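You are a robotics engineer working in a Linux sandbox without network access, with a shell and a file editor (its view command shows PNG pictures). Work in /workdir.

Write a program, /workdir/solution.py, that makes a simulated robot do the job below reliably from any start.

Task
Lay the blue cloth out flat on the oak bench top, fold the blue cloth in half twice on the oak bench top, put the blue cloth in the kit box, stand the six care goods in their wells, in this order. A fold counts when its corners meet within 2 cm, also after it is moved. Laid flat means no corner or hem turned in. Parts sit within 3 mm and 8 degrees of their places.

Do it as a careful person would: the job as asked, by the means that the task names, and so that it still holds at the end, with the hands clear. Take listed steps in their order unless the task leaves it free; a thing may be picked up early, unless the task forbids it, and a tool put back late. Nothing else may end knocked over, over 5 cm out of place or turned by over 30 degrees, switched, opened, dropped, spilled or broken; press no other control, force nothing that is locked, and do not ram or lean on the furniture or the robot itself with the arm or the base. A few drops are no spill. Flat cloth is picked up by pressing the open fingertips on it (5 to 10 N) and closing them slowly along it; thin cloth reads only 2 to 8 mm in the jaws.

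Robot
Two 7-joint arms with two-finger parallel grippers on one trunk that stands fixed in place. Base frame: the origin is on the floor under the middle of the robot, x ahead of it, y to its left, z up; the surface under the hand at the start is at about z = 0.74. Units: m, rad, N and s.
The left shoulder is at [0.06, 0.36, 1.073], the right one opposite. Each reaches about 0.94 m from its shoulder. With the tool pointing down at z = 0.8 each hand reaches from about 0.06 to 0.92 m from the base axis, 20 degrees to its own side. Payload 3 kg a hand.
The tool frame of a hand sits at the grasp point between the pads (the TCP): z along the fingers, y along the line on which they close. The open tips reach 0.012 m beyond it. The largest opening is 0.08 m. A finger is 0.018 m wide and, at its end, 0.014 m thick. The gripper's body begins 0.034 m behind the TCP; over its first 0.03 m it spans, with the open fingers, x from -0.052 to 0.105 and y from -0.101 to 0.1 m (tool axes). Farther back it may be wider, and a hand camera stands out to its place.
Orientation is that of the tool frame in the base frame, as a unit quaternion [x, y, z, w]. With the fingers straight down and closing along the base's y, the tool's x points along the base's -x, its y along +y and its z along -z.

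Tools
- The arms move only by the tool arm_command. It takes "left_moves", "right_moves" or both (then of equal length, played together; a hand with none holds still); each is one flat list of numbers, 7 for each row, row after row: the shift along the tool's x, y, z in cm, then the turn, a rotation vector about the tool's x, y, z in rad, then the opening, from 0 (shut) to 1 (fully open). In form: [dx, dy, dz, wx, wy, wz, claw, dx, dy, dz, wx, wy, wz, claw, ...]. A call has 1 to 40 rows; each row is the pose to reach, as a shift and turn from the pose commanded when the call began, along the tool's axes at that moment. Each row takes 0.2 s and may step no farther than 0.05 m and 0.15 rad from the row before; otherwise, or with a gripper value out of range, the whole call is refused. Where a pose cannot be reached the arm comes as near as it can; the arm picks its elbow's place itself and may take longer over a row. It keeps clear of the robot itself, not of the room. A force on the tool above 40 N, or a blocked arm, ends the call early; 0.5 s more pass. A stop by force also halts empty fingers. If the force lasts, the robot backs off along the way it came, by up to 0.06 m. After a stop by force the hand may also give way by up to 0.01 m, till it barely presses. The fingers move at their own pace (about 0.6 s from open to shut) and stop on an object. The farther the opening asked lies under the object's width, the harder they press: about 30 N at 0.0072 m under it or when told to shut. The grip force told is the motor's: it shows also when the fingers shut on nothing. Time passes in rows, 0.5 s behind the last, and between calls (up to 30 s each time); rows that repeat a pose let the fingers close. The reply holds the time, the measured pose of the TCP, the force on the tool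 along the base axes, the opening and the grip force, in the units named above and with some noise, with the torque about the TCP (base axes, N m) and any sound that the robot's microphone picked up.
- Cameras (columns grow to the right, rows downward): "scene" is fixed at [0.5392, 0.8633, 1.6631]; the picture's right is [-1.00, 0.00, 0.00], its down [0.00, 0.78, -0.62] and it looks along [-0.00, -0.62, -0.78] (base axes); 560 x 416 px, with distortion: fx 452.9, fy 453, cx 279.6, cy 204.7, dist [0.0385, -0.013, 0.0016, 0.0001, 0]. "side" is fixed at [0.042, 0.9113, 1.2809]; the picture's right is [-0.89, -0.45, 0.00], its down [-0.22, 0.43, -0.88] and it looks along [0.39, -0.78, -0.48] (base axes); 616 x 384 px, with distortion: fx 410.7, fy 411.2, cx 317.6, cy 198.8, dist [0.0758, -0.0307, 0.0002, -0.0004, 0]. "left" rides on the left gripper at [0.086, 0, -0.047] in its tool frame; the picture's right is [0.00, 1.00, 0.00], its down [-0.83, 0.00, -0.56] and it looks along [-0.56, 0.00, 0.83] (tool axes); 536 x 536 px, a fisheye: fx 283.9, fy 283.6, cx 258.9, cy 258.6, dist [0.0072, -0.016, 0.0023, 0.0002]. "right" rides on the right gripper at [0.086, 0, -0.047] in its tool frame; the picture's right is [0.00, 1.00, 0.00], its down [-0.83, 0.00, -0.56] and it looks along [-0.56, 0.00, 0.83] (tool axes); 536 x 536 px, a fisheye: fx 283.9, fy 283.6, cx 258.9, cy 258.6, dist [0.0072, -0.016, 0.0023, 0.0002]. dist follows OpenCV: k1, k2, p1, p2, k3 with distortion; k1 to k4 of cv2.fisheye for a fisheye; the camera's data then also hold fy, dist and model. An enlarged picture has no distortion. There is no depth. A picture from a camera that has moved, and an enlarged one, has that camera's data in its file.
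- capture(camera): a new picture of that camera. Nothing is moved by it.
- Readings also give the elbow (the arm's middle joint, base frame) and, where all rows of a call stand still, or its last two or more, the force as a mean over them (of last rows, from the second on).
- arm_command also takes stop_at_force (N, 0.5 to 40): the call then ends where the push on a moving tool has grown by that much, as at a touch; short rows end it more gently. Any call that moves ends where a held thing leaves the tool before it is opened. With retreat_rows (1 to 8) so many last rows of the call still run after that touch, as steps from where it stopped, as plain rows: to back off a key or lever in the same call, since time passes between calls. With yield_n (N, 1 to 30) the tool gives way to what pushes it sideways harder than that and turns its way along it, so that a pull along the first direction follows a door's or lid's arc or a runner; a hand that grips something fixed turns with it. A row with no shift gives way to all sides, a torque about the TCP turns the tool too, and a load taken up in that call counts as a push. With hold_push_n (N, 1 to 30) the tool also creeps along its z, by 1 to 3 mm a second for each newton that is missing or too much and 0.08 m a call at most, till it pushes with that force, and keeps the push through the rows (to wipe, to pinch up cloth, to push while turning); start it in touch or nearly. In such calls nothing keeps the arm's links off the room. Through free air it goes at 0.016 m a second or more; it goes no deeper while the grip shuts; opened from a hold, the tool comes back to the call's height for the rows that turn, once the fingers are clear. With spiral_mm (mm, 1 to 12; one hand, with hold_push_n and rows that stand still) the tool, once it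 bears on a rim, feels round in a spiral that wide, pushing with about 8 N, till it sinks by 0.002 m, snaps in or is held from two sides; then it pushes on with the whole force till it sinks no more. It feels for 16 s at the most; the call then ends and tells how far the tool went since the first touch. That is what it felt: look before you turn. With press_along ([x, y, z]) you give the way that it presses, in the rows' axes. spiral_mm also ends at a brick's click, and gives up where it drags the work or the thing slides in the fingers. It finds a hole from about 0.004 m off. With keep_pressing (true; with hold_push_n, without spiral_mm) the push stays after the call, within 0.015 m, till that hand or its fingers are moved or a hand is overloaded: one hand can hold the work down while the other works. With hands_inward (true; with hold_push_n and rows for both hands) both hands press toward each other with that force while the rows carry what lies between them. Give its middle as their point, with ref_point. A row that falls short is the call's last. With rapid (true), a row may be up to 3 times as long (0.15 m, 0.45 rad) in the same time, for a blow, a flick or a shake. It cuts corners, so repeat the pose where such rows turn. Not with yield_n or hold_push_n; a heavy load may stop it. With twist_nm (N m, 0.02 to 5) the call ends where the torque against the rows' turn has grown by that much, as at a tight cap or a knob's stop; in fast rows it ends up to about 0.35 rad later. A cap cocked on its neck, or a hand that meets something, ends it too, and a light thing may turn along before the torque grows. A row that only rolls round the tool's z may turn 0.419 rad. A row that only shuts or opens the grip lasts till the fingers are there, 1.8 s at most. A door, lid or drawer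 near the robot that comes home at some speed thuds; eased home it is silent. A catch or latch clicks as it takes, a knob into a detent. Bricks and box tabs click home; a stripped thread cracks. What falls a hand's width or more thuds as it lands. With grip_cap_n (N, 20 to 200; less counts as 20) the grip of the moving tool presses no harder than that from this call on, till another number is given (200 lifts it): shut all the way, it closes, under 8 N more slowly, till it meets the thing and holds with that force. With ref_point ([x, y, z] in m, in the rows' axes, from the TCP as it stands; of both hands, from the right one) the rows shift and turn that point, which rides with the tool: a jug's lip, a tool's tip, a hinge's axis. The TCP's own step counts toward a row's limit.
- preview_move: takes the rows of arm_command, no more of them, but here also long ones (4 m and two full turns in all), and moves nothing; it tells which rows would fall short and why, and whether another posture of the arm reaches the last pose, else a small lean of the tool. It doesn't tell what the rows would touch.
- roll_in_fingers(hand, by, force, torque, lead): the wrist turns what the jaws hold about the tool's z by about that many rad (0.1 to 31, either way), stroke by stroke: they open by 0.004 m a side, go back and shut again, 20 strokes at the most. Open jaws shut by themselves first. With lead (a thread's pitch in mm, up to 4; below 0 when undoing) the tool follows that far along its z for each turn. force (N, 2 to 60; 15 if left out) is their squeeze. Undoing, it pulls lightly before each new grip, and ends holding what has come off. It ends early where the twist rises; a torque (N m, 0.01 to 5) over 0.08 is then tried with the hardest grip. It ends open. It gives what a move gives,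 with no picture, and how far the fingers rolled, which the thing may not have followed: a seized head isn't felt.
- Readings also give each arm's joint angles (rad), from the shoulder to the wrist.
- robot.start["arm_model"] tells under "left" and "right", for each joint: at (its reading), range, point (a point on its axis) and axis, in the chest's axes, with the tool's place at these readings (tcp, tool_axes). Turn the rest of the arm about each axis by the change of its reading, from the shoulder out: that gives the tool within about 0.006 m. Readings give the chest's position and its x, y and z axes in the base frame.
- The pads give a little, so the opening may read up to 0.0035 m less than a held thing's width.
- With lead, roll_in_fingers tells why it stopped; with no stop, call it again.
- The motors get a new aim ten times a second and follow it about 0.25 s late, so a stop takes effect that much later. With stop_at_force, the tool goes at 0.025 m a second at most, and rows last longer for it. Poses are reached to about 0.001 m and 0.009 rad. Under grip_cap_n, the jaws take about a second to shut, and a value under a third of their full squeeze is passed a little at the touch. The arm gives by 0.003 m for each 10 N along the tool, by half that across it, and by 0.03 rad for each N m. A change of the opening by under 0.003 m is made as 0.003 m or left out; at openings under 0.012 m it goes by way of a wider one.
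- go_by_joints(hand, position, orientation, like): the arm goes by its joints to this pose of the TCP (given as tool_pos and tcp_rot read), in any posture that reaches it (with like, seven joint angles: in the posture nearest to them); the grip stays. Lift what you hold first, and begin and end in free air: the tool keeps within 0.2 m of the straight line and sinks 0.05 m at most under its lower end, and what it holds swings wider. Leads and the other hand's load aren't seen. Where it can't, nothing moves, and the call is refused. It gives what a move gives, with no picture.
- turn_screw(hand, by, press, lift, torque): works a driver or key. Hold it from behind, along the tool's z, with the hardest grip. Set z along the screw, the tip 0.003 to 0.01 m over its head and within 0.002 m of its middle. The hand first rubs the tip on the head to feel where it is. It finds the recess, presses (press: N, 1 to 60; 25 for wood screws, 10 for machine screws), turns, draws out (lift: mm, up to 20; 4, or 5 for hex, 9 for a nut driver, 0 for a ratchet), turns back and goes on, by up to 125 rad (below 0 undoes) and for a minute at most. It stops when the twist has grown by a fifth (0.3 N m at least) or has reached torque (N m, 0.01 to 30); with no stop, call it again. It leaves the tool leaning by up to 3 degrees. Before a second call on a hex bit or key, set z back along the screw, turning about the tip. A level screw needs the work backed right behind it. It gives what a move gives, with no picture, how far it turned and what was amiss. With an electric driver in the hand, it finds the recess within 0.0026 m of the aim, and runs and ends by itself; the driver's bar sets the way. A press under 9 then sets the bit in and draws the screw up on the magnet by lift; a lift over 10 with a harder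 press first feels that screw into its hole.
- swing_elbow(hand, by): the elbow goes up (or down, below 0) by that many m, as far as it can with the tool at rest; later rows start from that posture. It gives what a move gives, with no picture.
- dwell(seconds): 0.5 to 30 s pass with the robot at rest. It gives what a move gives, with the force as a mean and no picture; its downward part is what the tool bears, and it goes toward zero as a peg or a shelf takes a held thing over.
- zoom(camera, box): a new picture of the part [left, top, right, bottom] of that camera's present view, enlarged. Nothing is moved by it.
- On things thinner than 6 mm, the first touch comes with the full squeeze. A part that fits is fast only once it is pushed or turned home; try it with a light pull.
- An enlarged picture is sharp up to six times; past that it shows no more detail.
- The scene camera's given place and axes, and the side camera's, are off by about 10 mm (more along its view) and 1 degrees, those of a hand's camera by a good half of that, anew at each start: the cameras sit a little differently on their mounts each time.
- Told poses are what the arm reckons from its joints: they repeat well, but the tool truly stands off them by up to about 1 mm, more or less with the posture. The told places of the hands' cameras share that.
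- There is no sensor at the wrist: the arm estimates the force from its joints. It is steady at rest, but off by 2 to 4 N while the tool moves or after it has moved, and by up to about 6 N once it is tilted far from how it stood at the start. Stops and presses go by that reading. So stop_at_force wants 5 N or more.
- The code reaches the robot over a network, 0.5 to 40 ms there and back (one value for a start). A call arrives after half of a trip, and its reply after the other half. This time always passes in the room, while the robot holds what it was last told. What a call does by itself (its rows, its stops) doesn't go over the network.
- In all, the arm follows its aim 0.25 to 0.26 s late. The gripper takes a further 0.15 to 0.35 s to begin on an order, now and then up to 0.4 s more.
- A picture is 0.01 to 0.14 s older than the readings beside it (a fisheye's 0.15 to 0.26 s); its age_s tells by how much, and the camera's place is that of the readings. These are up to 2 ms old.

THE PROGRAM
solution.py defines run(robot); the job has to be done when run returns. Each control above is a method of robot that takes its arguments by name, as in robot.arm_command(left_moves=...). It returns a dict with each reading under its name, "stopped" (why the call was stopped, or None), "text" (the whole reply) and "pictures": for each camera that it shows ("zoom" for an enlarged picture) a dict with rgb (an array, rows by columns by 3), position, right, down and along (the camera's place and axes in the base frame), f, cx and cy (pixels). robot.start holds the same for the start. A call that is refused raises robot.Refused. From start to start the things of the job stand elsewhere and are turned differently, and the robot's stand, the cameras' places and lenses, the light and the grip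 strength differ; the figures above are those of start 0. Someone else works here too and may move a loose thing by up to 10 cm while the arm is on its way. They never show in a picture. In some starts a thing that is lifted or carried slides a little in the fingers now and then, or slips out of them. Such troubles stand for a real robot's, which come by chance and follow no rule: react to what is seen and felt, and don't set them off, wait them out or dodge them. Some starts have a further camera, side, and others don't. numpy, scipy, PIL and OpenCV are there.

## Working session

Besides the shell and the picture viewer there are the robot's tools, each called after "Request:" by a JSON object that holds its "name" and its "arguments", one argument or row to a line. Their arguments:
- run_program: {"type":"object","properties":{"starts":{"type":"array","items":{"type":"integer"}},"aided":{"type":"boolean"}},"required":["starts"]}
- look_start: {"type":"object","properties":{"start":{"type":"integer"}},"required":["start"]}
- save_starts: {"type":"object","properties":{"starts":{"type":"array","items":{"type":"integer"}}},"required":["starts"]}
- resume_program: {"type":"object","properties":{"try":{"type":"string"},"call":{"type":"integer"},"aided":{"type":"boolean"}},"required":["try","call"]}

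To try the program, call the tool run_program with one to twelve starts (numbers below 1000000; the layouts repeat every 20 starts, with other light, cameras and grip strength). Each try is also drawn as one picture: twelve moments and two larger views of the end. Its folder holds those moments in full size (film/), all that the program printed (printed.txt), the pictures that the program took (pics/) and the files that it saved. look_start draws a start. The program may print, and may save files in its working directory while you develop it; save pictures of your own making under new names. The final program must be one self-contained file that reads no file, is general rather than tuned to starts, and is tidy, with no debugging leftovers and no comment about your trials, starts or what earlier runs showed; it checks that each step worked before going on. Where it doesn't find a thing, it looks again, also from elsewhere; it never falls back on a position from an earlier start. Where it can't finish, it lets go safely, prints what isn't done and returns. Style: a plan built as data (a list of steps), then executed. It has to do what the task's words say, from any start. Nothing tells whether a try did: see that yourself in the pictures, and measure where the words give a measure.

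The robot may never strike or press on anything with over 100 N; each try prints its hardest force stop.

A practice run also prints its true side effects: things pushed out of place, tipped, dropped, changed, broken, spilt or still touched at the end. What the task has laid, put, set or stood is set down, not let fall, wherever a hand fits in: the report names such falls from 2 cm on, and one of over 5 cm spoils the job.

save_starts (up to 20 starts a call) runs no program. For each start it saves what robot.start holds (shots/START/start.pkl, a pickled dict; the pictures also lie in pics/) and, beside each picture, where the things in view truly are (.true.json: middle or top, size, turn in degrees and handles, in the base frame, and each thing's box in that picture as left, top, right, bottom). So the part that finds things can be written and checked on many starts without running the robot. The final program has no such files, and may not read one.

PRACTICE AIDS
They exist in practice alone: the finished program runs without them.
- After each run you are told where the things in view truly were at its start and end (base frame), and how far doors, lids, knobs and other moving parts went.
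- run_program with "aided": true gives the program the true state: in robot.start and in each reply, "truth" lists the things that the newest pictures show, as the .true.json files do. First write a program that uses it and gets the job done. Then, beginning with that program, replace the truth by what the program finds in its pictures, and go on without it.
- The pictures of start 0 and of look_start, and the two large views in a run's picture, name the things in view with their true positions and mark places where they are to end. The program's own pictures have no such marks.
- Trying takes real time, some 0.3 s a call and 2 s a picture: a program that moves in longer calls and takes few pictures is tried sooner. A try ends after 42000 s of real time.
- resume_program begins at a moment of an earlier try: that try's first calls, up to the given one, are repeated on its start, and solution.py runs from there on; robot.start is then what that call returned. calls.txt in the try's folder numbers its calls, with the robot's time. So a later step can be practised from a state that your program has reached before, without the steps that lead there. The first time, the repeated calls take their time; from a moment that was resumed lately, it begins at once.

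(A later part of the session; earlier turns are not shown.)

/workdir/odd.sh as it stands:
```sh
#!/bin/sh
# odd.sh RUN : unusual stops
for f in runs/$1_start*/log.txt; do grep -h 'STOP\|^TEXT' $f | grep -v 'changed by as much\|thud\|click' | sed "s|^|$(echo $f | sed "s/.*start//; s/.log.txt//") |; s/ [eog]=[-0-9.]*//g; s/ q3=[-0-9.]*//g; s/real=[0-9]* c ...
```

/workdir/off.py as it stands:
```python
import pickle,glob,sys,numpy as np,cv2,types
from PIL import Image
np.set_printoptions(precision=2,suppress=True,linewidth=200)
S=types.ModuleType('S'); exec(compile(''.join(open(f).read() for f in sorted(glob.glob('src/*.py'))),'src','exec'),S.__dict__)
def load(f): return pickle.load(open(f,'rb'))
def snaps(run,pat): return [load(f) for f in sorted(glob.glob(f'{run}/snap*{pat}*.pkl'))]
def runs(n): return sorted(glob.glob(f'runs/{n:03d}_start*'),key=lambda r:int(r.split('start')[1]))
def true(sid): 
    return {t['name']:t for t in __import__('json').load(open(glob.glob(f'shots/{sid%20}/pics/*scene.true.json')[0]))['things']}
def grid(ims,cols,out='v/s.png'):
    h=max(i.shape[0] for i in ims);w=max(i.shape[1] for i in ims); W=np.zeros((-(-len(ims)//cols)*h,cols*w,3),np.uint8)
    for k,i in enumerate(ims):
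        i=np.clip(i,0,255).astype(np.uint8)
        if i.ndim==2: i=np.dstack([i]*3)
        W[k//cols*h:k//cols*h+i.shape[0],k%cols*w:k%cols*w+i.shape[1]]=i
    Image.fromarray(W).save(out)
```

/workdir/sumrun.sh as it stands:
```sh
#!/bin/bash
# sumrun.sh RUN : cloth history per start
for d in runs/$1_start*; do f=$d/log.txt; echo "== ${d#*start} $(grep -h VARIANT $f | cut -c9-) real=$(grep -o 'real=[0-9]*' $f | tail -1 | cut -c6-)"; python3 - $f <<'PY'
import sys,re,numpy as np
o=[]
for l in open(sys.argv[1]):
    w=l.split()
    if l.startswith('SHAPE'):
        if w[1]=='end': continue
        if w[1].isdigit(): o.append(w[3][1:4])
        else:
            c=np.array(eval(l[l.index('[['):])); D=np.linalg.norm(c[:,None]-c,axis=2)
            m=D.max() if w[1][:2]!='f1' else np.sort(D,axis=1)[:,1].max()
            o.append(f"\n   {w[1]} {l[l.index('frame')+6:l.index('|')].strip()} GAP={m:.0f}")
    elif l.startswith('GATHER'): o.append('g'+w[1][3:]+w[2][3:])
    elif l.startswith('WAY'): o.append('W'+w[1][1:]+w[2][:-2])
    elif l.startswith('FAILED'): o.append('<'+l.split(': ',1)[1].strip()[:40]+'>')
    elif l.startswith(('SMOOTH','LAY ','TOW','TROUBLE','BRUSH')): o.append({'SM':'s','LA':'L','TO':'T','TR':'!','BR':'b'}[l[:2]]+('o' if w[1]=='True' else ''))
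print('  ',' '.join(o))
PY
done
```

```bash
cd /workdir && cat src/e_room.py src/h_plan.py; ./sumrun.sh 110
```

```text
# ---------------------------------------------------------------- what is where

BAY_FROM_WELLS = 0.145          # from the middle of the wells to the middle of the cloth's compartment
BAY_SIDE = 0.182
BOX_TOP_Z = 0.766


class Room:
    """The bench, the box, the goods and the bystanders, as last seen."""

    def __init__(self, arms):
        self.arms = arms
        self.edges = None           # near x, far x, right y, left y
        self.wells = {}             # good -> place of its well
        self.bay = None             # middle of the cloth's compartment
        self.goods = {}             # good -> place
        self.seated = set()
        self.bystanders = np.zeros((0, 4))
        self.work = None            # middle of the square on which the cloth is worked

    def survey(self):
        """Looks over the bench with both hands, and calibrates their cameras on its edges."""
        arms = self.arms
        views = {h: [arms.look(h)] for h in HANDS}
        for x, y, yaw, height in ((0.54, 0.30, 0.0, 0.42), (0.62, 0.24, np.pi / 2, 0.29), (0.53, 0.26, np.pi, 0.39)):
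            arms.travel({h: view_pose(h, (x, y * SIDE[h]), -SIDE[h] * yaw, height) for h in HANDS}, rest=1)
            for h in HANDS:
                views[h].append(arms.look(h))
        arms.mount, self.edges = calibrate(views)
        arms.walls = (self.edges[1] + 0.005, self.edges[2] - 0.005)
        views = views["left"] + views["right"]
        self.measure_box(self.find_box(views[4:]))
        self.look_for_goods(views)
        self.bystanders = self.find_bystanders(views)
        left_of_box = self.bay[1] + BAY_SIDE / 2 + 0.055 + CLOTH_SIDE / 2
        self.work = np.array([max(self.edges[0] + 0.04 + CLOTH_SIDE / 2, 0.55), max(left_of_box, 0.08)])

    def measure_left_edge(self, view):
        """Measures the bench's left edge anew, close to the camera that took this picture."""
        places = view.places(edge_pixels(view, self.edges * [-1, 1, -1, 1], 3), BENCH_Z)
        near = places[np.abs(places[:, 0] - view.origin[0]) < 0.2]
        if len(near) < 10:
            raise Trouble("the bench's left edge is not in view")
        self.edges[3] = np.median(near[:, 1])

    def look_down(self, xy, yaw, height, lean=0.3):
        """A picture of the right hand's camera from over this place."""
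        self.arms.reach(view_pose("right", xy, yaw, height, lean), within=0.06, rest=1)
        return self.arms.look("right")

    def find_box(self, views):
        """Roughly where the wells are, in these views or else in closer ones."""
        closer = (self.look_down((self.edges[0] + x, y), 0.0, 0.27) for y in (-0.4, -0.2, 0.0) for x in (0.2, 0.35))
        for view in chain(views, closer):
            wells = find_wells(view, self.edges[[0, 2]], self.edges[[1, 3]], 0.001)
            if len(wells) >= 4:
                return np.median(wells[:, :2], axis=0)
        raise Trouble("the wells are not in view")

    def measure_box(self, around):
        """Looks at the wells from several sides, which also refines the right camera's mount."""
        arms, views, sightings = self.arms, [], []
        arms.park_left()
        for yaw, back in ((np.pi, 0.0), (np.pi / 2, 0.0), (0.0, 0.0), (0.0, 0.07), (np.pi / 4, 0.02), (2.3, 0.04)):
            arms.reach(pitched(around - back * unit(yaw), 0.91, yaw, 0), within=0.06, rest=1)
            view = arms.look("right")
            wells = find_wells(view, around - 0.22, around + 0.22)
            if len(wells) == len(GOODS):
                around = wells[:, :2].mean(0)
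                views.append(view)
                sightings.append(wells)
            if len(views) == 4:
                break
        if len(views) < 3:
            raise Trouble("the six wells were not seen from several sides")
        arms.mount["right"], places = refine_mount(views, sightings, arms.mount["right"])
        self.wells = dict(zip(sorted(GOODS, key=lambda good: good.width), places))
        across = np.linalg.svd(places - places.mean(0))[2][1]
        bays = places.mean(0) + BAY_FROM_WELLS * np.array([across, -across])
        colours = sum(warmth(view.sample(view.colour, at_height(bays[None], BENCH_Z))[0]) for view in views)
        self.bay = bays[np.argmin(colours)]

    def find_bystanders(self, views, grain=0.005):
        """Posts round whatever hides the oak from every view, besides the cloth, the box and the goods."""
        low, high = self.edges[[0, 2]] + 0.02, self.edges[[1, 3]] - 0.02
        plans = np.array([view.plan(low, high, BENCH_Z, grain) for view in views])
        oak = (warmth(plans) > 0.12) & (warmth(plans) < 0.42)
        blue = (warmth(plans) < -0.12) & (plans[..., 1] > plans[..., 0])
        disc = cv2.getStructuringElement(cv2.MORPH_ELLIPSE, (9, 9))
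        cloth = cv2.dilate((~oak.any(0) & (blue.sum(0) > 1)).astype(np.uint8), disc)
        hidden = cv2.morphologyEx((~oak.any(0) & (cloth == 0)).astype(np.uint8), cv2.MORPH_OPEN, disc)
        known = np.array([self.bay, self.wells_middle(), *self.goods.values()])
        rims = [rim[::2] for rim, _ in outlines(hidden, low, grain) if norm(rim.mean(0) - known).min() > 0.08]
        return np.array([[*xy, 0.006, BENCH_Z + 0.10] for rim in rims for xy in rim]).reshape(-1, 4)

    def wells_middle(self):
        return np.mean(list(self.wells.values()), axis=0)

    def box_heading(self):
        return heading(self.wells_middle() - self.bay)

    def follow_box(self, view, least=1):
        """Moves the box, as remembered, onto the empty wells in this view. Returns how far, or None if too few show."""
        seen = find_wells(view, self.wells_middle() - 0.2, self.wells_middle() + 0.2)
        empty = [good for good in GOODS if good not in self.seated]
        known = np.array([self.wells[good] for good in empty]).reshape(-1, 2)
        alike = np.abs(seen[:, 2:] - [good.width + WELL_PLAY for good in empty]) < 0.003
        options = []
        for (i, k), turn in product(np.argwhere(alike), np.arange(-0.6, 0.61, 0.02)):
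            moved = turned(known - known[k], turn) + seen[i, :2]
            near = alike * np.maximum(0.005 - norm(seen[:, None, :2] - moved), 0)
            change = 0.01 * norm(moved - known).mean() + 0.005 * abs(turn)
            options.append((near.sum() - change, turn, np.argwhere(near > 0).tolist()))
        _, turn, pairs = max(options, default=(0, 0, []))
        if len(pairs) < least:
            return None
        now, before = (places[index, :2] for places, index in zip((seen, known), np.transpose(pairs)))

        def follow(xy):
            return turned(xy - before.mean(0), turn) + now.mean(0)

        self.bay = follow(self.bay)
        self.wells = {good: follow(xy) for good, xy in self.wells.items()}
        self.wells.update({empty[k]: seen[i, :2] for i, k in pairs})
        self.goods.update({good: self.wells[good] for good in self.seated})
        return norm(now - before).max()

    def look_at_box(self):
        """Finds the box again while its wells are empty."""
        for yaw, height in ((np.pi / 2, 0.26), (0.0, 0.36), (np.pi, 0.36)):
            if self.follow_box(self.look_down(self.wells_middle(), yaw, height), least=4) is not None:
                return
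        raise Trouble("the box is not to be seen")

    def look_for_goods(self, views, goods=GOODS):
        """Updates the places of the goods that these views show; returns those that they don't."""
        found = {good: find_good(views, good, self.edges) for good in goods}
        self.goods.update({good: xy for good, xy in found.items() if xy is not None})
        return [good for good, xy in found.items() if xy is None]

    def overview(self, good):
        """Looks for the loose goods from high up, and from elsewhere too, until this one has been seen."""
        near, (_, y) = self.edges[0], self.wells_middle()
        last = self.goods.get(good, self.bay)
        self.arms.park_left()
        for xy, yaw, height in (((max(near + 0.22, 0.5), y + 0.05), 0.0, 0.37), ((near + 0.25, y + 0.3), 0.0, 0.37),
                                (last - [0.08, 0], 0.0, 0.26), ((near + 0.15, y + 0.1), np.pi / 2, 0.37),
                                (last + [0, 0.08], np.pi / 2, 0.26), ((near + 0.3, y - 0.05), np.pi, 0.37)):
            view = self.look_down(xy, yaw, height, 0.4)
            if good not in self.look_for_goods([view], [g for g in GOODS if g not in self.seated]):
                return
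        raise Trouble(f"the {good.name} is not to be seen")

    def beyond_box(self, xy):
        """How far outside the box's rim that is; below 0 inside."""
        along, across = turned(xy - self.bay, -self.box_heading())
        return max(abs(across), -along, along - 0.11) - 0.097

    def by_box(self, xy):
        """Whether a fallen good there may rest on the box, or lean on it."""
        return self.beyond_box(xy) < 0.03

    def floors_at(self, xy):
        """The heights on which a good may stand about there."""
        in_bay = (xy - self.bay) @ unit(self.box_heading()) < BAY_SIDE / 2
        inside = [BENCH_Z + 0.005, BENCH_Z + 0.012] if in_bay else [WELL_FLOOR_Z, INSERT_Z]
        return [BENCH_Z] * int(self.beyond_box(xy) > -0.008) + inside * int(self.beyond_box(xy) < 0.003)

    def floor_under(self, good, point):
        """The height down to which the fingers may go at this point on the axis of a fallen good."""
        posts = self.posts(but=good)
        tops = posts[(norm(posts[:, :2] - point[:2]) < 0.015) & (posts[:, 3] < point[2] + 0.004), 3]
        seen = point[2] - good.width / 2 + 0.002
        raised = self.by_box(point[:2]) and seen > tops.max(initial=BENCH_Z) + 0.005
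        return seen if raised else tops.max(initial=BENCH_Z)

    def posts(self, but=None):
        """Everything that stands on the bench, as upright posts."""
        rows = [[*xy, good.width / 2, BENCH_Z + good.height + 0.004 * (good in self.seated)]
                for good, xy in self.goods.items() if good != but]
        for u, v in product(np.arange(-0.09, 0.201, 0.01), np.arange(-0.09, 0.091, 0.01)):
            rim = max(-u, abs(v), u - 0.11) > 0.085
            if rim or u > 0.085:
                rows.append([*(self.bay + turned((u, v), self.box_heading())), 0.006, BOX_TOP_Z if rim else INSERT_Z])
        return np.concatenate([rows, self.bystanders])

    def clearance(self, pose, but=None):
        posts = self.posts(but)
        return clearance(pose, posts[norm(posts[:, :2] - xy_of(pose)) < 0.16], self.arms.walls)

    def goods_clearance(self, pose):
        posts = self.posts()
        return clearance(pose, posts[posts[:, 3] > BOX_TOP_Z], self.arms.walls)

    def in_cloths_way(self, xy):
        """Whether a good there would stand on the work square, or between it and the box."""
        return xy[1] > self.work[1] - 0.26 or (abs(xy[0] - self.bay[0]) < 0.12 and xy[1] > self.bay[1] - 0.09)



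# ---------------------------------------------------------------- the plan

# undo: how to let go after a failure; back: how many steps earlier to begin again; vital: later steps depend on it
Step = namedtuple("Step", "name action undo tries back vital", defaults=(3, 0, True))


def make_plan(arms):
    room = Room(arms)
    goods, cloth = Goods(arms, room), Cloth(arms, room)
    spreader, folder = Spreader(cloth), Folder(cloth)
    return [
        Step("look over the bench", room.survey, arms.part_hands),
        *[Step(f"get the {good.name} out of the cloth's way", partial(goods.clear_away, good), goods.let_go,
               tries=5, vital=False) for good in GOODS],
        Step("lay the cloth out flat", spreader.spread, cloth.let_go, tries=1),
        Step("fold the cloth in half", folder.fold_first, cloth.let_go, tries=20, back=1),
        Step("slide the cloth's end over the bench's edge", folder.slide_over_edge, cloth.let_go, tries=20, back=2),
        Step("fold the cloth in half again", folder.fold_second, cloth.let_go, tries=20, back=3),
        Step("slide the folded cloth to the kit box", folder.bring_to_box, cloth.let_go, tries=20, back=4),
        Step("put the cloth in the kit box", folder.stow, cloth.let_go, tries=20, back=5),
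        *[Step(f"stand the {good.name} in its well", partial(goods.stand_in_well, good), goods.let_go,
               tries=5, vital=False) for good in GOODS],
        Step("have every good in its well", goods.check_all, goods.let_go, tries=4, back=len(GOODS), vital=False),
        Step("have the cloth still folded in the box", partial(folder.check_stowed, 0.016), arms.part_hands,
             tries=2, vital=False),
    ]


def execute(plan):
    """Takes the steps in their order, repeating those that fail. Returns the names of those not done."""
    failures, done, index = Counter(), set(), 0
    while index < len(plan):
        step = plan[index]
        try:
            step.action()
            done.add(index)
            index += 1
        except Trouble as trouble:
            print(f"could not {step.name}: {trouble}")
            with suppress(Trouble):
                step.undo()
            failures[index] += 1
            done -= set(range(index - step.back, index + 1)) if step.vital else {index}
            if failures[index] < step.tries:
                index -= step.back
            elif step.vital:
                break
            else:
                failures[index] = 0
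                index += 1
    return [step.name for index, step in enumerate(plan) if index not in done]


def run(robot):
    arms = Arms(robot)
    left_undone = execute(make_plan(arms))
    with suppress(Trouble):
        arms.travel({hand: parked(hand) for hand in HANDS})
    print("not done: " + "; ".join(left_undone) if left_undone else "the job is done")
== 152 limit=55 real=3386
   .31 T .31 L .47 L .65 L .46 L .45 L .73 L .80 b .87 Lo .77 b .79 L .85 L .81 L .79 L ! .75 L .48 To .39 L .46 L .71 L .73 L .87 L .84 L .87 L .83 L .79 L .77 L .78 L .77 L .78 L .75 To .36 L .51 L .72 L .62 L .70
== 153 limit=55 real=3319
   .27 L .62 L .90 b .91 Lo .69 L .80 b ! .80 b .85 L .93 b .95 Lo .68 b .68 To .30 L .90 b .93 Lo .61 L .68 L .77 b .80 Lo .72 L .39 To .35 L .52 L .55 L ! .47 L .66 L .39 L .49 L .50 L .46 To .30 L .52 L .36 L ! .42 L ! .40 L .59 L .82 b .92 b .93 b .93 Lo .71 b .78
== 154 limit=55 real=3516
   .30 L .76 L ! .77 L .89 s .68 L .80 L .86 s .86 L .90 s .95 b .96 Lo .74 b .81 L .97 s .98 s .99 W-1 
   f1 [144 292] miss 4 GAP=8 
   f2 [146 146] miss 5 GAP=10 
   f3 [144 147] miss 4 GAP=9 
   box [145 152] miss 17 GAP=18 <the cloth has not stayed folded> .22 T .36 L .75 L .95 s .93 b .93 s .97 W-1 
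   f1 [151 298] miss 13 GAP=25 <the halves do not lie on each other> .51 L .56 L .89 L .97 s .98 s .98 s .98 W1 
   f1 [143 295] miss 6 GAP=6 
   f2 [140 149] miss 10 GAP=13 
   f3 [145 148] miss 16 GAP=13 <the quarters do not lie on each other> .24 L .68 L .93 b .95 Lo .72 b .76 b .71 L .96 s .0 s .99 W-1 
   f1 [145 294] miss 9 GAP=6 
   f2 [147 148] miss 7 GAP=11 
   f3 [146 151] miss 8 GAP=10 
   box [147 150] miss 10 GAP=18 
   box [148 150] miss 8 GAP=18
== 155 limit=55 real=3258
   .25 T .22 L .22 ! .22 ! .22 ! .22 ! .22 ! .22 ! .22 ! .22 ! .22 ! .22 ! .22 ! .22 ! .22 ! .22 ! .22 ! .22 ! .22 ! .22 ! .22 ! .22 ! .22 ! .22 ! .22 ! .23 ! .22 ! .22 ! .22 ! .22 ! .23 ! .22 ! .22 ! .22 ! .22 ! .22 ! .22 ! .22 ! .22 ! .22 ! .22 ! .22 ! .22 ! .22 ! .22 ! .22 ! .22 ! .22 ! .22 ! .22 ! .22 ! .22 ! .22 ! .22 ! .22 ! .22 ! .22 ! .22 ! .22 ! .22 ! .22 ! .22 ! .22 ! .22 ! .22 ! .22 ! .22 ! .22 ! .22 ! .23 ! .22 ! .22 ! .22 ! .22 ! .22 ! .22 ! .23 ! .22 ! .22 ! .22 ! .22 ! .23 ! .22 ! .22 ! .22 ! .22 ! .22 ! .23 ! .22 ! .22 ! .22 ! .22 ! .22 ! .22 ! .22 ! .22 ! .22 ! .22 ! .22 ! .22 ! .22 ! .22 ! .22 ! .22 ! .22 ! .22 ! .22 ! .22 ! .22 ! .22 ! .22 ! .22 ! .22 ! .23 ! .22 ! .23 ! .22 ! .22 ! .22 ! .22 ! .22 ! .22 ! .22 ! .22 ! .22 ! .22 ! .22 ! .22 ! .22 ! .22 ! .22 ! .22 ! .22 ! .22 ! .22 ! .22 ! .22 ! .22 ! .22 ! .22 ! .22 ! .22 ! .22 ! .22 ! .22 ! .23 ! .22 ! .22 ! .22 ! .22 ! .22 ! .22 ! .22 ! .22 ! .22 ! .22 ! .22 ! .22 ! .22 ! .22 ! .22 ! .23 ! .22 ! .22 ! .22 ! .22 ! .22 ! .22 ! .22 ! .22 ! .22 ! .22 ! .22 ! .22 ! .22 ! .23 ! .22 ! .22 ! .22 ! .22 ! .22 ! .22 ! .22 ! .22 ! .22 ! .22 ! .22 ! .22 ! .22 ! .22 ! .22 ! .22 ! .23 ! .22 ! .22 ! .22 ! .22 ! .22 ! .23 ! .22 ! .22 ! .22 ! .22 ! .22 ! .22 ! .22 ! .22 ! .22 ! .22 ! .22 ! .22 ! .22 ! .23 ! .22 ! .22 ! <the cloth does not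 lie flat>
== 156 limit=55 real=3416
   .28 L .81 L .83 b .84 L .94 s .96 s .00 W-1 
   f1 [146 293] miss 5 GAP=5 
   f2 [147 148] miss 7 GAP=10 
   f3 [147 148] miss 6 GAP=10 
   box [145 154] miss 15 GAP=11 <the cloth has not stayed folded> .25 T .24 L .28 L .37 L .32 L .44 L .91 s .00 s .00 W1 
   f1 [145 297] miss 13 GAP=38 <the halves do not lie on each other> .53 L .50 L ! .46 L .51 L .80 L ! .76 L .93 s .88 s .94 b .95 L .90 b .97 b .98 Lo .79 b .83 b .83 L .99 b .0 b .99 s .00 s .99 s .00 W1 
   f1 [145 292] miss 8 GAP=13 
   f2 [147 149] miss 6 GAP=7 
   f3 [148 149] miss 5 GAP=7 
   box [150 150] miss 9 GAP=6 <stopped on the way: stopped in row 2 (ri> 
   box [149 151] miss 8 GAP=6
== 157 limit=55 real=3386
   .27 T .29 L .38 L ! .39 L .44 L .66 L .48 L ! .47 L ! .47 L .66 To .39 L .53 L .85 L .96 s .98 s .99 W-1 
   f1 [146 293] miss 5 GAP=7 <stopped on the way: stopped in row 3 (le> .50 L .44 L .55 L ! .51 L .59 L .62 L ! .56 To .24 L .41 L .79 L .96 b .98 s .98 s .99 s .98 s .98 W-1 
   f1 [153 296] miss 19 GAP=28 <the halves do not lie on each other> .50 L .49 L .52 L .59 L .52 L ! .48 L .81 L .80 L .87
== 158 limit=55 real=1147
   .28 T .27 L .43 L .68 L .91 s .97 s .97 W1 
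   f1 [144 290] miss 6 GAP=5 
   f2 [144 145] miss 4 GAP=15 
   f3 [144 144] miss 5 GAP=14 
   box [145 151] miss 8 GAP=20 
   box [146 151] miss 9 GAP=21
== 159 limit=55 real=3471
   .24 L .52 L .58 L .85 b .86 b .86 Lo .75 b .77 b .77 L ! .70 L .75 L .95 s .98 s .98 s .98 s .98 L .97 s .97 s .98 s .98 s .98 L .9 s .88 L ! .82 L ! .82 L .82 L .90 s .83 L ! .85 L .89 s .93 s .87 s .91 s .88 b .89 L .93 s .96 b .96 To .37 L .46 L .73 L .87 L .82 L .86 s .88 L .83 b .85 L .77 L .81 L .88 b .90 s .89 s .98 W-1 
   f1 [145 293] miss 5 GAP=8 
   f2 [146 146] miss 6 GAP=8 
   f3 [146 147] miss 5 GAP=9 
   box [145 146] miss 14 GAP=17 <the cloth has not stayed folded> .23
== 160 limit=55 real=3395
   <stopped on the way: stopped in row 3 (ri> .24 T .21 L .38 L .81 L .95 b .96 s .98 s .97 s .98 W-1 
   f1 [143 291] miss 15 GAP=15 
   f2 [145 151] miss 9 GAP=18 
   f3 [145 151] miss 9 GAP=17 
   box [147 160] miss 17 GAP=22 <the cloth has not stayed folded> .25 T .25 L .24 L .39 L ! .38 L .42 L .79 L .93 s .93 s .94 s .90 b .92 b .90 Lo .75 b .77 b .78 L ! .70 L .81 L .88 s .87 s .91 s .80 L .84 L .88 s .83 L .86 s .83 L .88 s .91 s .88 s .90 s .87 L .89 b .9 To .24 L .38
== 163 limit=55 real=3367
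   .23 T .27 L .49 L ! .50 L .88 s .85 b .88 L .94 b .94 Lo .77 b .81 b .78 L .91 b .91 s .96 s .97 s .97 s .97 W1 
   f1 [143 292] miss 8 GAP=9 
   f2 [145 146] miss 5 GAP=21 
   f3 [144 145] miss 5 GAP=21 
   box [145 150] miss 18 GAP=27 <the cloth is not inside the box> .23 T .42 L ! .38 L .38 L .73 L .82 b .86 L .86 b .87 L .88 s .92 b .93 s .88 s .88 s .89 L .88 s .88 b .90 s .90 s .88 s .90 L .93 s .96 s .94 s .93 s .95 L .88 s .89 s ! .89 s .88 s .78 L .77 L .87 L .84 L .87
== 165 limit=55 real=2130
   .31 L .46 L .79 L .95 b .96 s .94 s .96 s .97 s .97 L .97 s .99 s .99 W-1 
   f1 [145 293] miss 7 GAP=5 
   f2 [167 208] miss 68 GAP=185 <the quarters do not lie on each other> .30 T .36 L .47 L .93 b .94 Lo .78 b .86 L .95 s .98 s .98 W-1 
   f1 [144 292] miss 6 GAP=2 
   f2 [148 149] miss 8 GAP=15 
   f3 [147 148] miss 8 GAP=15 
   box [149 152] miss 9 GAP=13 
   box [148 151] miss 7 GAP=11 <the cloth is not inside the box> 
   box [148 151] miss 7 GAP=11 <the cloth is not inside the box>
== 168 limit=55 real=1350
   .28 L .71 L .91 b .91 b .91 Lo .73 b .75 L .94 s .98 s .98 W1 
   f1 [144 292] miss 5 GAP=6 
   f2 [146 150] miss 7 GAP=24 
   f3 [146 151] miss 7 GAP=24 
   box [146 146] miss 9 GAP=15 
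   box [146 147] miss 9 GAP=15 <the cloth is not inside the box> 
   box [146 147] miss 9 GAP=15
```

```bash
cd /workdir && cat dev/hooks.py; cat dev/res.py; cat dev/full.py; cat t60.py
```

```text
# ================= development hooks
import time as _time, pickle as _pickle
_T0=_time.time(); _N=[0,0]; _ARMS=[None]; TAG=['']
_print=print
def log(*a):
    with open('log.txt','a') as f, np.printoptions(precision=4,suppress=True,linewidth=200): _print(*a,file=f)
def truth(name):
    for t in _ARMS[0].readings.get('truth') or []:
        if t['name']==name: return t
_TR={}
_call=Arms.call
def _logged(self,control,**kw):
    _ARMS[0]=self
    try: r=_call(self,control,**kw)
    except Trouble as e:
        log('REFUSED',control,e); raise
    _N[0]+=1
    for t in r.get('truth') or []: _TR[t['name']]=t
    if control in('capture','zoom'):
        _N[1]+=1; cam=kw['camera']; c=truth('blue cloth')
        _pickle.dump({'pic':r['pictures'][cam if control=='capture' else 'zoom'],'cloth':c,'mount':self.mount.get(cam),'truth':r.get('truth'),'st':{k:v for k,v in self.readings.items() if k not in('pictures','text','truth')}},open(f'snap{_N[1]:03d}_{TAG[0]}_{cam}.pkl','wb'))
        log(f'#{_N[0]} snap{_N[1]} {cam} {TAG[0]}',(c.get('own_corners'),c.get('lies_open'),c.get('top_z')) if c else '')
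    else:
        hs=[h for h in HANDS if h+'_moves' in kw or kw.get('hand')==h]
        n=max([len(kw.get(h+'_moves',[]))//7 for h in HANDS])
        msg=f"#{_N[0]} {control if control!='arm_command' else ''} n={n} {({k:v for k,v in kw.items() if 'moves' not in k and k not in('like','position','orientation','press_along')}) or ''} real={_time.time()-_T0:.0f} clk={r.get('clock')}"
        if control=='preview_move': msg+=' '+r['text']
        else:
            for h in hs: msg+=f" {h[0].upper()}={np.round(self.pose(h)[:6],4).tolist()} F={r.get(h+'_force')} o={r.get(h+'_opening')} g={r.get(h+'_gripper_force')} e={r.get(h+'_elbow')[1]} q3={r.get(h+'_joint angles')[2]}"
            if r.get('stopped'): msg+=' STOP '+str(r['stopped'])[:200]
            extra=[l for l in r['text'].split('\n') if any(w in l for w in('short','reach','sound','heard','limit','left the')) and not r.get('stopped')]
            if extra: msg+='\nTEXT '+' | '.join(extra)[:400]
        log(msg)
    return r
Arms.call=_logged
_STARTS={(0.6581,0.2306):0,(0.4804,0.0669):1,(0.483,0.0473):2,(0.5956,0.2632):3,(0.676,0.1743):4,(0.5148,0.1834):5,(0.4802,0.0689):6,(0.5914,0.1984):7,(0.4807,0.2654):8,(0.5423,0.1109):9,(0.6035,0.1539):10,(0.6719,0.0375):11,(0.5235,0.2892):12,(0.5981,0.2269):13,(0.5152,0.0684):14,(0.603,0.1384):15,(0.4085,-0.0387):16,(0.4698,0.2728):17,(0.6165,0.19):18,(0.4077,0.0501):19}
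def start_id(robot):
    p=np.array(robot.start['left_tool_pos'][:2]); return min(_STARTS.items(),key=lambda kv:np.linalg.norm(p-kv[0]))[1]
def thing(robot,name):
    return [t for t in robot.start['truth'] if t['name']==name][0]

def report(tag,s=None):
    t=_TR['blue cloth']; c=np.array(t['own_corners'])
    log('SHAPE',tag,*(('area',round(s.area/CLOTH_SIDE**2,3),'frame',np.int32(norm(np.array(s.sides))*1000),'miss',int(s.missing*1000),*((np.int32(s.spans(1)*1000),np.int32(s.spans(2)[:2]*1000)) if s.is_nearly_square() else ()),*(('tips',[round(t.short*1000) for t in s.tips()]) if s.lies_open() else ())) if s else ()),'| open',t['lies_open'],'top',t['top_z'],np.int32([1000*norm(c[i]-c[j]) for i,j in((0,1),(1,2),(2,3),(3,0),(0,2),(1,3))]),np.int32(np.round((c-c.mean(0))[:,:2]*1000)).tolist())
def rebuild(robot,base,gaps=None):
    import glob,re
    a=Arms(robot); room=Room(a); d=f'/workdir/runs/{base}'
    for h in HANDS: a.mount[h]=_pickle.load(open(sorted(glob.glob(f'{d}/snap*see*_{h}.pkl'))[-1],'rb'))['mount']
    l=[l for l in open(d+'/log.txt') if l.startswith('edges')][0]; v=np.array(list(map(float,re.findall(r'-?\d+\.\d*',l))))
    room.edges,room.bay,room.work=v[:4],v[4:6],v[6:8]; a.walls=(v[1]+.005,v[2]-.005)
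    room.wells={g:room.bay+[0,-.145] for g in GOODS}
    for f in sorted(glob.glob(f'{d}/snap*.pkl')):
        for t in _pickle.load(open(f,'rb'))['truth'] or []: _TR[t['name']]=t
    room.goods={g:np.array(_TR[g.name]['centre'][:2]) for g in GOODS}
    C=Cloth(a,room); C.shape=True
    a.asked_gap={h:a.gap(h) if a.gap(h)>.01 else 0.0 for h in HANDS}
    return a,room,C
def variant():
    import fcntl
    with open('/workdir/queue.txt','r+') as f:
        fcntl.flock(f,fcntl.LOCK_EX); L=f.read().strip().split('\n'); f.seek(0); f.truncate(); f.write('\n'.join(L[1:]))
    log('VARIANT',L[0]); return eval('dict('+L[0]+')')
import sys as _sys
V={}
def minutes(): return (_time.time()-_T0)/60
def safely(fn,*a,**k):
    try: fn(*a,**k)
    except Late: raise
    except Exception as e: log('HOOKERR',repr(e))
def after(owner,name,fn):
    f=getattr(owner,name) if owner else globals()[name]
    def g(*a,**k):
        r=f(*a,**k); safely(fn,r,*a,**k); return r
    setattr(owner,name,g) if owner else globals().__setitem__(name,g)
def before(owner,name,fn):
    f=getattr(owner,name)
    def g(*a,**k): safely(fn,*a,**k); return f(*a,**k)
    setattr(owner,name,g)
def found(good,p):
    t=_TR.get(good.name)
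    if t: log('found',good.name,'stands' if stands(p) else 'lies','fit',round(p.fit,2),'err',np.round((middle_of_good(good,p)-t['centre'])*1000,1),'tilt',t.get('tilt'),round(np.degrees(np.arccos(p.axis[2]))),'yaw',t.get('yaw'),round(np.degrees(heading(p.axis))))
_K=[0]; _ACT=['']
def _seen(s,*a,**k):
    who=_sys._getframe(3).f_code.co_name; up=_sys._getframe(4).f_code.co_name
    tag={'fold_first':'f1','check_stowed':'box','check_pack':{'fold_second':'f2'}.get(up,'f3')}.get(who)
    if not tag: tag=_K[0]; _K[0]+=1
    if 'blue cloth' in _TR: report(tag,s)
after(Cloth,'see',_seen)
after(Room,'survey',lambda r,s:log('edges',s.edges,'bay',s.bay,'work',s.work))
after(None,'locate',lambda r,v,g,*a:found(g,r))
after(None,'fit_slide',lambda r,v,g,f:log('slide',round((r.foot-f)[2]*1000),'fit',round(r.fit,2)))
after(Room,'follow_box',lambda r,*a,**k:log('follow',r))
after(None,'fit_level',lambda r,s,p:_sys._getframe(3).f_code.co_name=='hover_over' and found(s[0].good,r))
before(Goods,'grip',lambda s,pl,p,h:log('pick',h.good.name,np.array(p[:6]),h[1:]))
before(Goods,'release',lambda s:log('release',np.array(s.arms.pose('right')[:3])))
before(Cloth,'check_hold',lambda s,hs:log('hold',{h:s.arms.gap(h) for h in hs}))
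before(Spreader,'stroke',lambda s,e:_ACT.__setitem__(0,('BRUSH ' if max(t.short for t in e)>BLUNT else 'SMOOTH ')+str([round(t.short*1000) for t in e])+f' D={norm(e[0].xy-e[1].xy)*1000:.0f}'))
after(Room,'measure_left_edge',lambda r,s,v:log('RES edge',s.edges[3],np.round(_TR['blue cloth']['own_corners'],3).tolist()))
before(Spreader,'tow',lambda s,sh,aloft:_ACT.__setitem__(0,f'TOW {aloft}'))
before(Spreader,'stretch_and_lay',lambda s,sh,p,o:_ACT.__setitem__(0,f'LAY {o} {s.stalls}'))
def _down(s,poses,*a): log(_ACT[0] or 'DOWN',[np.array(p[:4]) for p in (poses or {}).values()]); _ACT[0]=''
before(Cloth,'come_down',_down)
def _curls(r,s):
    c=np.array(_TR['blue cloth']['own_corners']); log('CURLS',[(int(round(1000*k)),int(round(1000*(c[np.argmin(norm(c[:,:2]-xy)),2]-.74)))) for k,xy in r])
after(Cloth,'curls',_curls)
def print(*a): _print(*a); log('TROUBLE' if a[0].startswith('while') else 'FAILED' if a[0].startswith('could') else 'RESULT',*a)
class Late(Exception): pass
def _way(r,s,l): log("WAY",r)
after(Folder,"lower_side",_way)
def _late(*a):
    if minutes()>V.get('limit',85): raise Late
before(Spreader,'rehang',_late); before(Spreader,'stroke',_late)
def traced(plan):
    def act(step):
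        log('STEP',step.name,'call',_N[0]); TAG[0]='see_'+'-'.join(step.name.split()[:3:2]+step.name.split()[-1:]); step.action()
    return [s._replace(action=partial(act,s)) for s in plan]
def topple(a,room,G,C,seed):
    R='right'; rng=np.random.default_rng(seed)
    s=C.see(); poses=C.pinch_one('left',Spot(s.middle,0.,.05),(0,.5,-.5,1,-1)); C.pinch(poses); a.go(C.carry(poses,[(s.middle,.2,0),(room.work+[0,.38],.1,0),(room.work+[0,.38],.04,0)])); a.set_gap(['left'],.05)
    for k,g in enumerate(GOODS):
        TAG[0]='top'
        try:
            G.pick(g,G.find(g)); p=a.pose(R); xy=xy_of(p)+(room.wells[g]-xy_of(p))*rng.uniform(.2,1.1); xy[0]=max(xy[0],room.edges[0]+.15)
            a.reach(within_reach(R,pitched(xy,.85,p.yaw,.5,0.))); a.set_gap([R],.07); a.call('dwell',seconds=2); a.look(R); log('LYING',_TR[g.name])
        except Trouble as e: log('TOPPLE',e)
def run(robot):
    V.update(variant()); globals().update({k:v for k,v in V.items() if k.isupper()}); a=Arms(robot); plan=make_plan(a); room=plan[0].action.__self__; G=plan[-2].action.__self__; C=plan[7].action.__self__.cloth; plan=traced(plan)
    try:
        if V.get('topple'): execute(plan[:1]); topple(a,room,G,C,V['topple']); log('UNDONE',execute(plan[-8:-1]))
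        elif V.get('quick'): execute(plan[:1]); C.see(); log('UNDONE',execute(plan[-3:-2]))
        else: log('UNDONE',execute(plan))
    except Late: log('LATE')
    a.travel({h:parked(h) for h in HANDS}); a.call('capture',camera='scene')
    for g in GOODS: t=_TR[g.name]; log('END',g.name,t['centre'],t.get('tilt'),np.round((t['centre'][:2]-room.wells[g])*1000))
    report('end')
def _late2(*a):
    if minutes()>V.get('limit',85)+12: raise Late
before(Goods,'stand_in_well',_late2)
from off import *
# t60.py cols px halfsize(m) run/start:n,n : enhanced plan views round the cloth
cols=int(sys.argv[1]); N=int(sys.argv[2]); h=float(sys.argv[3]); ims=[]
for a in sys.argv[4:]:
    r,_,ns=a.partition(':'); run=f'runs/{r.replace("/","_start")}'
    for n in ns.split(','):
        d=load(glob.glob(run+f'/snap{int(n):03d}*.pkl')[0]); v=S.View(d['pic'],d['mount']); v.colour=np.float32(d['pic']['rgb'])
        C=np.array(d['cloth']['own_corners']); c=np.array(d['cloth']['centre'][:2]); g=2*h/N
        p=v.plan(c-h,c+h,.743,g)[:N,:N]; m=np.median(p[N//2-30:N//2+30,N//2-30:N//2+30].reshape(-1,3),0); p=np.ascontiguousarray(np.clip((p-m)*2.5+[90,130,190],0,255).astype(np.uint8)[::-1,::-1])
        for i in np.argsort(C[:,2]):
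            q=N-1-(C[i,:2]-c+h)/g; cv2.circle(p,(int(q[1]),int(q[0])),2,(255,0,0),-1); cv2.putText(p,f'{(C[i,2]-.74)*1000:.0f}',(int(q[1])+3,int(q[0])),0,.35,(255,255,255),1)
        cv2.putText(p,f'{r}:{n}',(4,14),0,.5,(0,0,0),1); ims.append(p)
grid(ims,cols)
```

```bash
cd /workdir && for s in 152 153 154 156 157 159 160 163; do echo "== $s"; grep -h 'TROUBLE' runs/110_start$s/log.txt | cut -c1-150 | sort | uniq -c | sort -rn | head; done; ./odd.sh 110 | grep -v '^155' | cut -c1-240 | head -60
```

```text
== 152
      1 TROUBLE while spreading the cloth: the cloth is not in the fingers
== 153
      3 TROUBLE while spreading the cloth: the cloth is not in the fingers
      1 TROUBLE while spreading the cloth: the hands cannot both reach the cloth
== 154
      1 TROUBLE while spreading the cloth: stopped on the way: stopped in row 2 (right hand): the arm was blocked; the commanded pose is now the measured one
== 156
      2 TROUBLE while spreading the cloth: the cloth is not in the fingers
== 157
      5 TROUBLE while spreading the cloth: the cloth is not in the fingers
      1 TROUBLE while spreading the cloth: stopped on the way: stopped in row 17 (left hand): the arm was blocked (arm near the other arm); the commanded pose
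== 159
      2 TROUBLE while spreading the cloth: the cloth is not in the fingers
      1 TROUBLE while spreading the cloth: the left hand fell short
      1 TROUBLE while spreading the cloth: stopped on the way: stopped in row 2 (right hand): the arm was blocked; the commanded pose is now the measured one
== 160
      2 TROUBLE while spreading the cloth: the cloth is not in the fingers
== 163
      1 TROUBLE while spreading the cloth: the hands cannot both reach the cloth
      1 TROUBLE while spreading the cloth: the cloth is not in the fingers
      1 TROUBLE while spreading the cloth: stopped on the way: stopped in row 1 (left hand): the arm was blocked (arm near the other arm); the commanded pose 
152 #86  n=19 {'stop_at_force': 6}  L=[0.40, 0.28, 1.05, -1.42, 0.00, 0.00] F=[0.2, -0.5, -1.0] R=[0.40, -0.00, 1.05, 1.24, 0.04, 0.13] F=[-0.4, -1.1, 0.8] STOP stopped in row 13 (right hand): the held thing left the tool
152 #261  n=17 {'hold_push_n': 7}  L=[0.63, 0.19, 0.75, -1.66, -0.03, -0.29] F=[-0.2, 0.5, 1.4] R=[0.50, 0.09, 0.75, 0.48, 0.00, 0.00] F=[0.0, 0.3, 0.9] STOP stopped in row 10 (left hand): the held thing left the tool
152 #470  n=17 {'hold_push_n': 7}  L=[0.56, 0.20, 0.75, -0.73, 0.00, -0.00] F=[0.5, 0.9, 0.9] R=[0.54, 0.02, 0.75, 1.45, 0.00, 0.00] F=[-0.8, -4.0, 0.7] STOP stopped in row 10 (right hand): the held thing left the tool
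154 #61  n=16   L=[0.45, 0.20, 0.79, -0.76, 0.00, -0.00] F=[-0.5, 0.0, 0.0] R=[0.65, 0.19, 0.79, 1.25, 0.13, 0.43] F=[0.3, 1.6, -1.0] STOP stopped in row 2 (right hand): the arm was blocked
154 #73  n=17 {'hold_push_n': 7}  L=[0.45, 0.20, 0.75, -0.86, -0.00, -0.00] F=[-2.5, 0.3, 1.1] R=[0.66, 0.20, 0.75, 1.24, 0.15, 0.43] F=[-0.7, 2.1, 0.3] STOP stopped in row 12 (right hand): the arm was blocked (forearm on the other arm)
154 #657  n=2 {'hold_push_n': 10, 'spiral_mm': 4}  R=[0.54, -0.43, 0.77, -0.07, 0.00, 0.00] F=[1.7, 0.3, 1.7] STOP stopped in row 2 (right hand): it sank and bears again, or is held from two sides
154 #698  n=2 {'hold_push_n': 10, 'spiral_mm': 4}  R=[0.66, -0.44, 0.78, -0.04, 0.0, 0.0] F=[0.7, 0.8, 1.9] STOP stopped in row 2 (right hand): it sank and bears again, or is held from two sides
156 #179  n=17 {'hold_push_n': 7}  L=[0.61, 0.14, 0.75, -0.53, 0.00, -0.00] F=[-0.1, -0.1, 2.2] R=[0.68, -0.00, 0.75, 2.51, 0.00, 0.00] F=[-1.5, 2.1, 0.1] STOP stopped in row 10 (right hand): the held thing left the tool
156 #564  n=2 {'hold_push_n': 10, 'spiral_mm': 4}  R=[0.55, -0.54, 0.77, -1.25, -0.00, -0.00] F=[-0.1, 2.2, -0.8] STOP stopped in row 2 (right hand): it sank and bears again, or is held from two sides
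156 #587  n=2 {'hold_push_n': 10, 'spiral_mm': 4}  R=[0.48, -0.53, 0.78, 0.09, 0.55, 0.05] F=[-2.9, 2.4, -1.6] STOP stopped in row 2 (right hand): it sank and bears again, or is held from two sides
156 #602  n=1   R=[0.33, -0.36, 0.77, 0.05, -0.19, -0.01] F=[-1.1, 0.4, -0.4] STOP stopped in row 1 (right hand): the force on the tool passed its limit at 40 N (the readings are from after the stop)
156 #603  n=8   R=[0.33, -0.36, 0.81, 0.05, -0.19, -0.01] F=[-1.3, 0.9, -1.9] STOP stopped in row 2 (right hand): the held thing left the tool
157 #69  n=5   L=[0.43, 0.41, 0.77, -1.43, 0.00, 0.00] F=[-1.2, 1.2, -0.6] R=[0.55, 0.22, 0.76, 2.86, -0.00, 0.00] F=[0.7, -1.2, -0.1] STOP stopped in row 2 (left hand): the arm was blocked (arm near the other arm)
157 #70  n=17 {'hold_push_n': 7}  L=[0.43, 0.41, 0.75, -1.42, 0.00, 0.00] F=[0.1, 2.3, -0.2] R=[0.56, 0.22, 0.75, 2.85, 0.00, -0.00] F=[1.3, 0.6, -0.5] STOP stopped in row 10 (right hand): the arm was blocked (forearm on the other arm)
157 #125  n=17 {'hold_push_n': 7}  L=[0.41, 0.31, 0.75, -0.92, 0.00, -0.00] F=[0.2, 1.2, 0.6] R=[0.55, 0.20, 0.75, 0.29, -0.12, -0.03] F=[0.4, 1.1, 0.3] STOP stopped in row 4 (left hand): the force on the tool passed its limit at 72 N (the 
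157 #136  n=17   L=[0.40, 0.35, 0.80, -1.10, -0.00, -0.00] F=[-0.4, 1.4, -0.1] R=[0.57, 0.22, 0.80, 0.39, 0.13, 0.04] F=[2.9, -1.9, -3.2] STOP stopped in row 17 (left hand): the arm was blocked (arm near the other arm)
157 #146  n=17 {'hold_push_n': 7}  L=[0.41, 0.33, 0.75, -1.01, -0.00, -0.00] F=[-0.9, 1.2, 0.8] R=[0.55, 0.21, 0.75, 3.16, 0.00, 0.00] F=[1.0, 1.1, 3.0] STOP stopped in row 4 (left hand): the force on the tool passed its limit at 53 N (the 
157 #240  n=26 {'hold_push_n': 10}  L=[0.48, 0.26, 0.75, -1.56, 0.00, 0.00] F=[-1.7, 1.0, 3.7] STOP stopped in row 3 (left hand): the force on the tool passed its limit at 56 N (the readings are from after the stop)
157 #443  n=14 {'stop_at_force': 6}  L=[0.76, 0.32, 1.05, -0.92, -0.00, -0.00] F=[-0.5, 0.4, -0.7] R=[0.76, 0.05, 1.05, 0.72, 0.28, 0.16] F=[1.1, 1.1, -1.1] STOP stopped in row 7 (right hand): the held thing left the tool
157 #520  n=17 {'hold_push_n': 7}  L=[0.42, 0.26, 0.75, -0.84, 0.09, -0.10] F=[-0.5, 0.1, 0.5] R=[0.64, 0.24, 0.75, 0.81, 0.31, 0.33] F=[1.3, 1.4, -0.3] STOP stopped in row 10 (right hand): the arm was blocked (forearm on the other arm)
158 #73  n=17 {'hold_push_n': 7}  L=[0.44, 0.36, 0.75, -1.43, -0.00, 0.00] F=[0.0, 0.5, 0.3] R=[0.56, 0.20, 0.75, 3.06, 0.00, -0.00] F=[0.8, -0.3, 2.3] STOP stopped in row 11 (right hand): the arm was blocked (forearm on the other arm)
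158 #268  n=1   R=[0.40, -0.40, 0.77, -0.05, 0.00, 0.00] F=[-1.4, 2.2, 0.8] STOP stopped in row 1 (right hand): the force on the tool passed its limit at 40 N (the readings are from after the stop)
159 TEXT left hand: row 13 (row 13: the arm would meet the other arm; short by 0.00 m and 0.0 rad)
159 #308  n=15   L=[0.46, 0.18, 0.79, -0.85, 0.10, -0.10] F=[0.4, -0.4, 0.5] R=[0.67, 0.15, 0.79, 0.76, 0.22, 0.20] F=[0.4, 0.6, 0.7] STOP stopped in row 2 (right hand): the arm was blocked
159 #309  n=1   L=[0.46, 0.18, 0.79, -0.85, 0.10, -0.10] F=[1.0, 1.1, 0.2] R=[0.67, 0.15, 0.79, 0.76, 0.22, 0.20] F=[-1.1, -0.6, -0.2] STOP stopped in row 1 (left hand): the arm was blocked (arm near the other arm)
159 #427  n=17 {'hold_push_n': 7}  L=[0.44, 0.24, 0.75, -0.81, 0.0, 0.0] F=[-2.0, -2.0, 2.2] R=[0.59, 0.09, 0.75, 0.05, -0.00, 0.00] F=[0.2, 0.4, 0.8] STOP stopped in row 5 (left hand): the force on the tool passed its limit at 40 N (the re
159 #434  n=10 {'hold_push_n': 6}  L=[0.67, 0.18, 0.75, -1.59, -0.00, 0.00] F=[0.7, 0.2, 1.8] R=[0.67, -0.04, 0.75, -0.73, 0.00, -0.00] F=[0.1, -0.5, 3.0] STOP stopped in row 9 (left hand): the force on the tool passed its limit at 54 N (th
160 #38  n=5   R=[0.61, -0.48, 0.84, -0.14, -0.00, 0.00] F=[-0.2, 0.6, 1.5] STOP stopped in row 3 (right hand): the held thing left the tool
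160 #184  n=17 {'hold_push_n': 7}  R=[0.69, -0.00, 0.75, 0.77, 0.00, 0.00] F=[-0.6, -0.9, 0.1] STOP stopped in row 4 (right hand): the force on the tool passed its limit at 40 N (the readings are from after the stop)
160 #461  n=3   L=[0.43, 0.19, 0.75, -0.94, 0.00, -0.00] F=[2.2, -1.6, 4.6] R=[0.43, -0.04, 0.75, 0.72, -0.00, -0.00] F=[1.3, 1.9, 0.9] STOP stopped in row 3 (left hand): the force on the tool passed its limit at 76 N (the readings are from
163 #72  n=11   L=[0.56, 0.16, 0.78, -0.09, -0.00, -0.00] F=[0.9, 1.6, 0.1] R=[0.41, 0.02, 0.78, 1.34, 0.00, -0.00] F=[-2.3, -0.4, 1.9] STOP stopped in row 1 (left hand): the arm was blocked (arm near the other arm)
165 #49  n=17 {'hold_push_n': 7}  L=[0.49, 0.49, 0.75, -1.67, 0.00, 0.00] F=[0.3, 0.8, -1.3] R=[0.54, 0.32, 0.75, 1.04, 0.23, 0.38] F=[-3.5, -1.7, 1.4] STOP stopped in row 10 (left hand): the force on the tool passed its limit at 40 N (the 
165 #56  n=10 {'hold_push_n': 6}  L=[0.43, 0.40, 0.75, -1.90, -0.00, 0.00] F=[0.9, -0.1, -0.3] R=[0.43, 0.06, 0.75, 0.79, 0.18, 0.17] F=[-2.1, -0.9, 2.2] STOP stopped in row 3 (left hand): the force on the tool passed its limit at 40 N (the
165 #216  n=10 {'hold_push_n': 6}  L=[0.66, 0.40, 0.75, -2.06, 0.00, -0.00] F=[0.1, 0.8, 0.1] R=[0.66, 0.06, 0.75, 2.34, 0.00, -0.00] F=[-1.4, -0.4, 2.8] STOP stopped in row 7 (left hand): the force on the tool passed its limit at 40 N (the
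168 #302  n=2 {'hold_push_n': 10, 'spiral_mm': 4}  R=[0.45, -0.23, 0.77, 0.38, -0.00, -0.00] F=[-0.6, -0.4, 1.6] STOP stopped in row 2 (right hand): it sank and bears again, or is held from two sides
168 #348  n=2 {'hold_push_n': 10, 'spiral_mm': 4}  R=[0.51, -0.23, 0.78, 0.54, 0.0, 0.0] F=[-1.9, 0.1, 1.6] STOP stopped in row 2 (right hand): it sank and bears again, or is held from two sides
```

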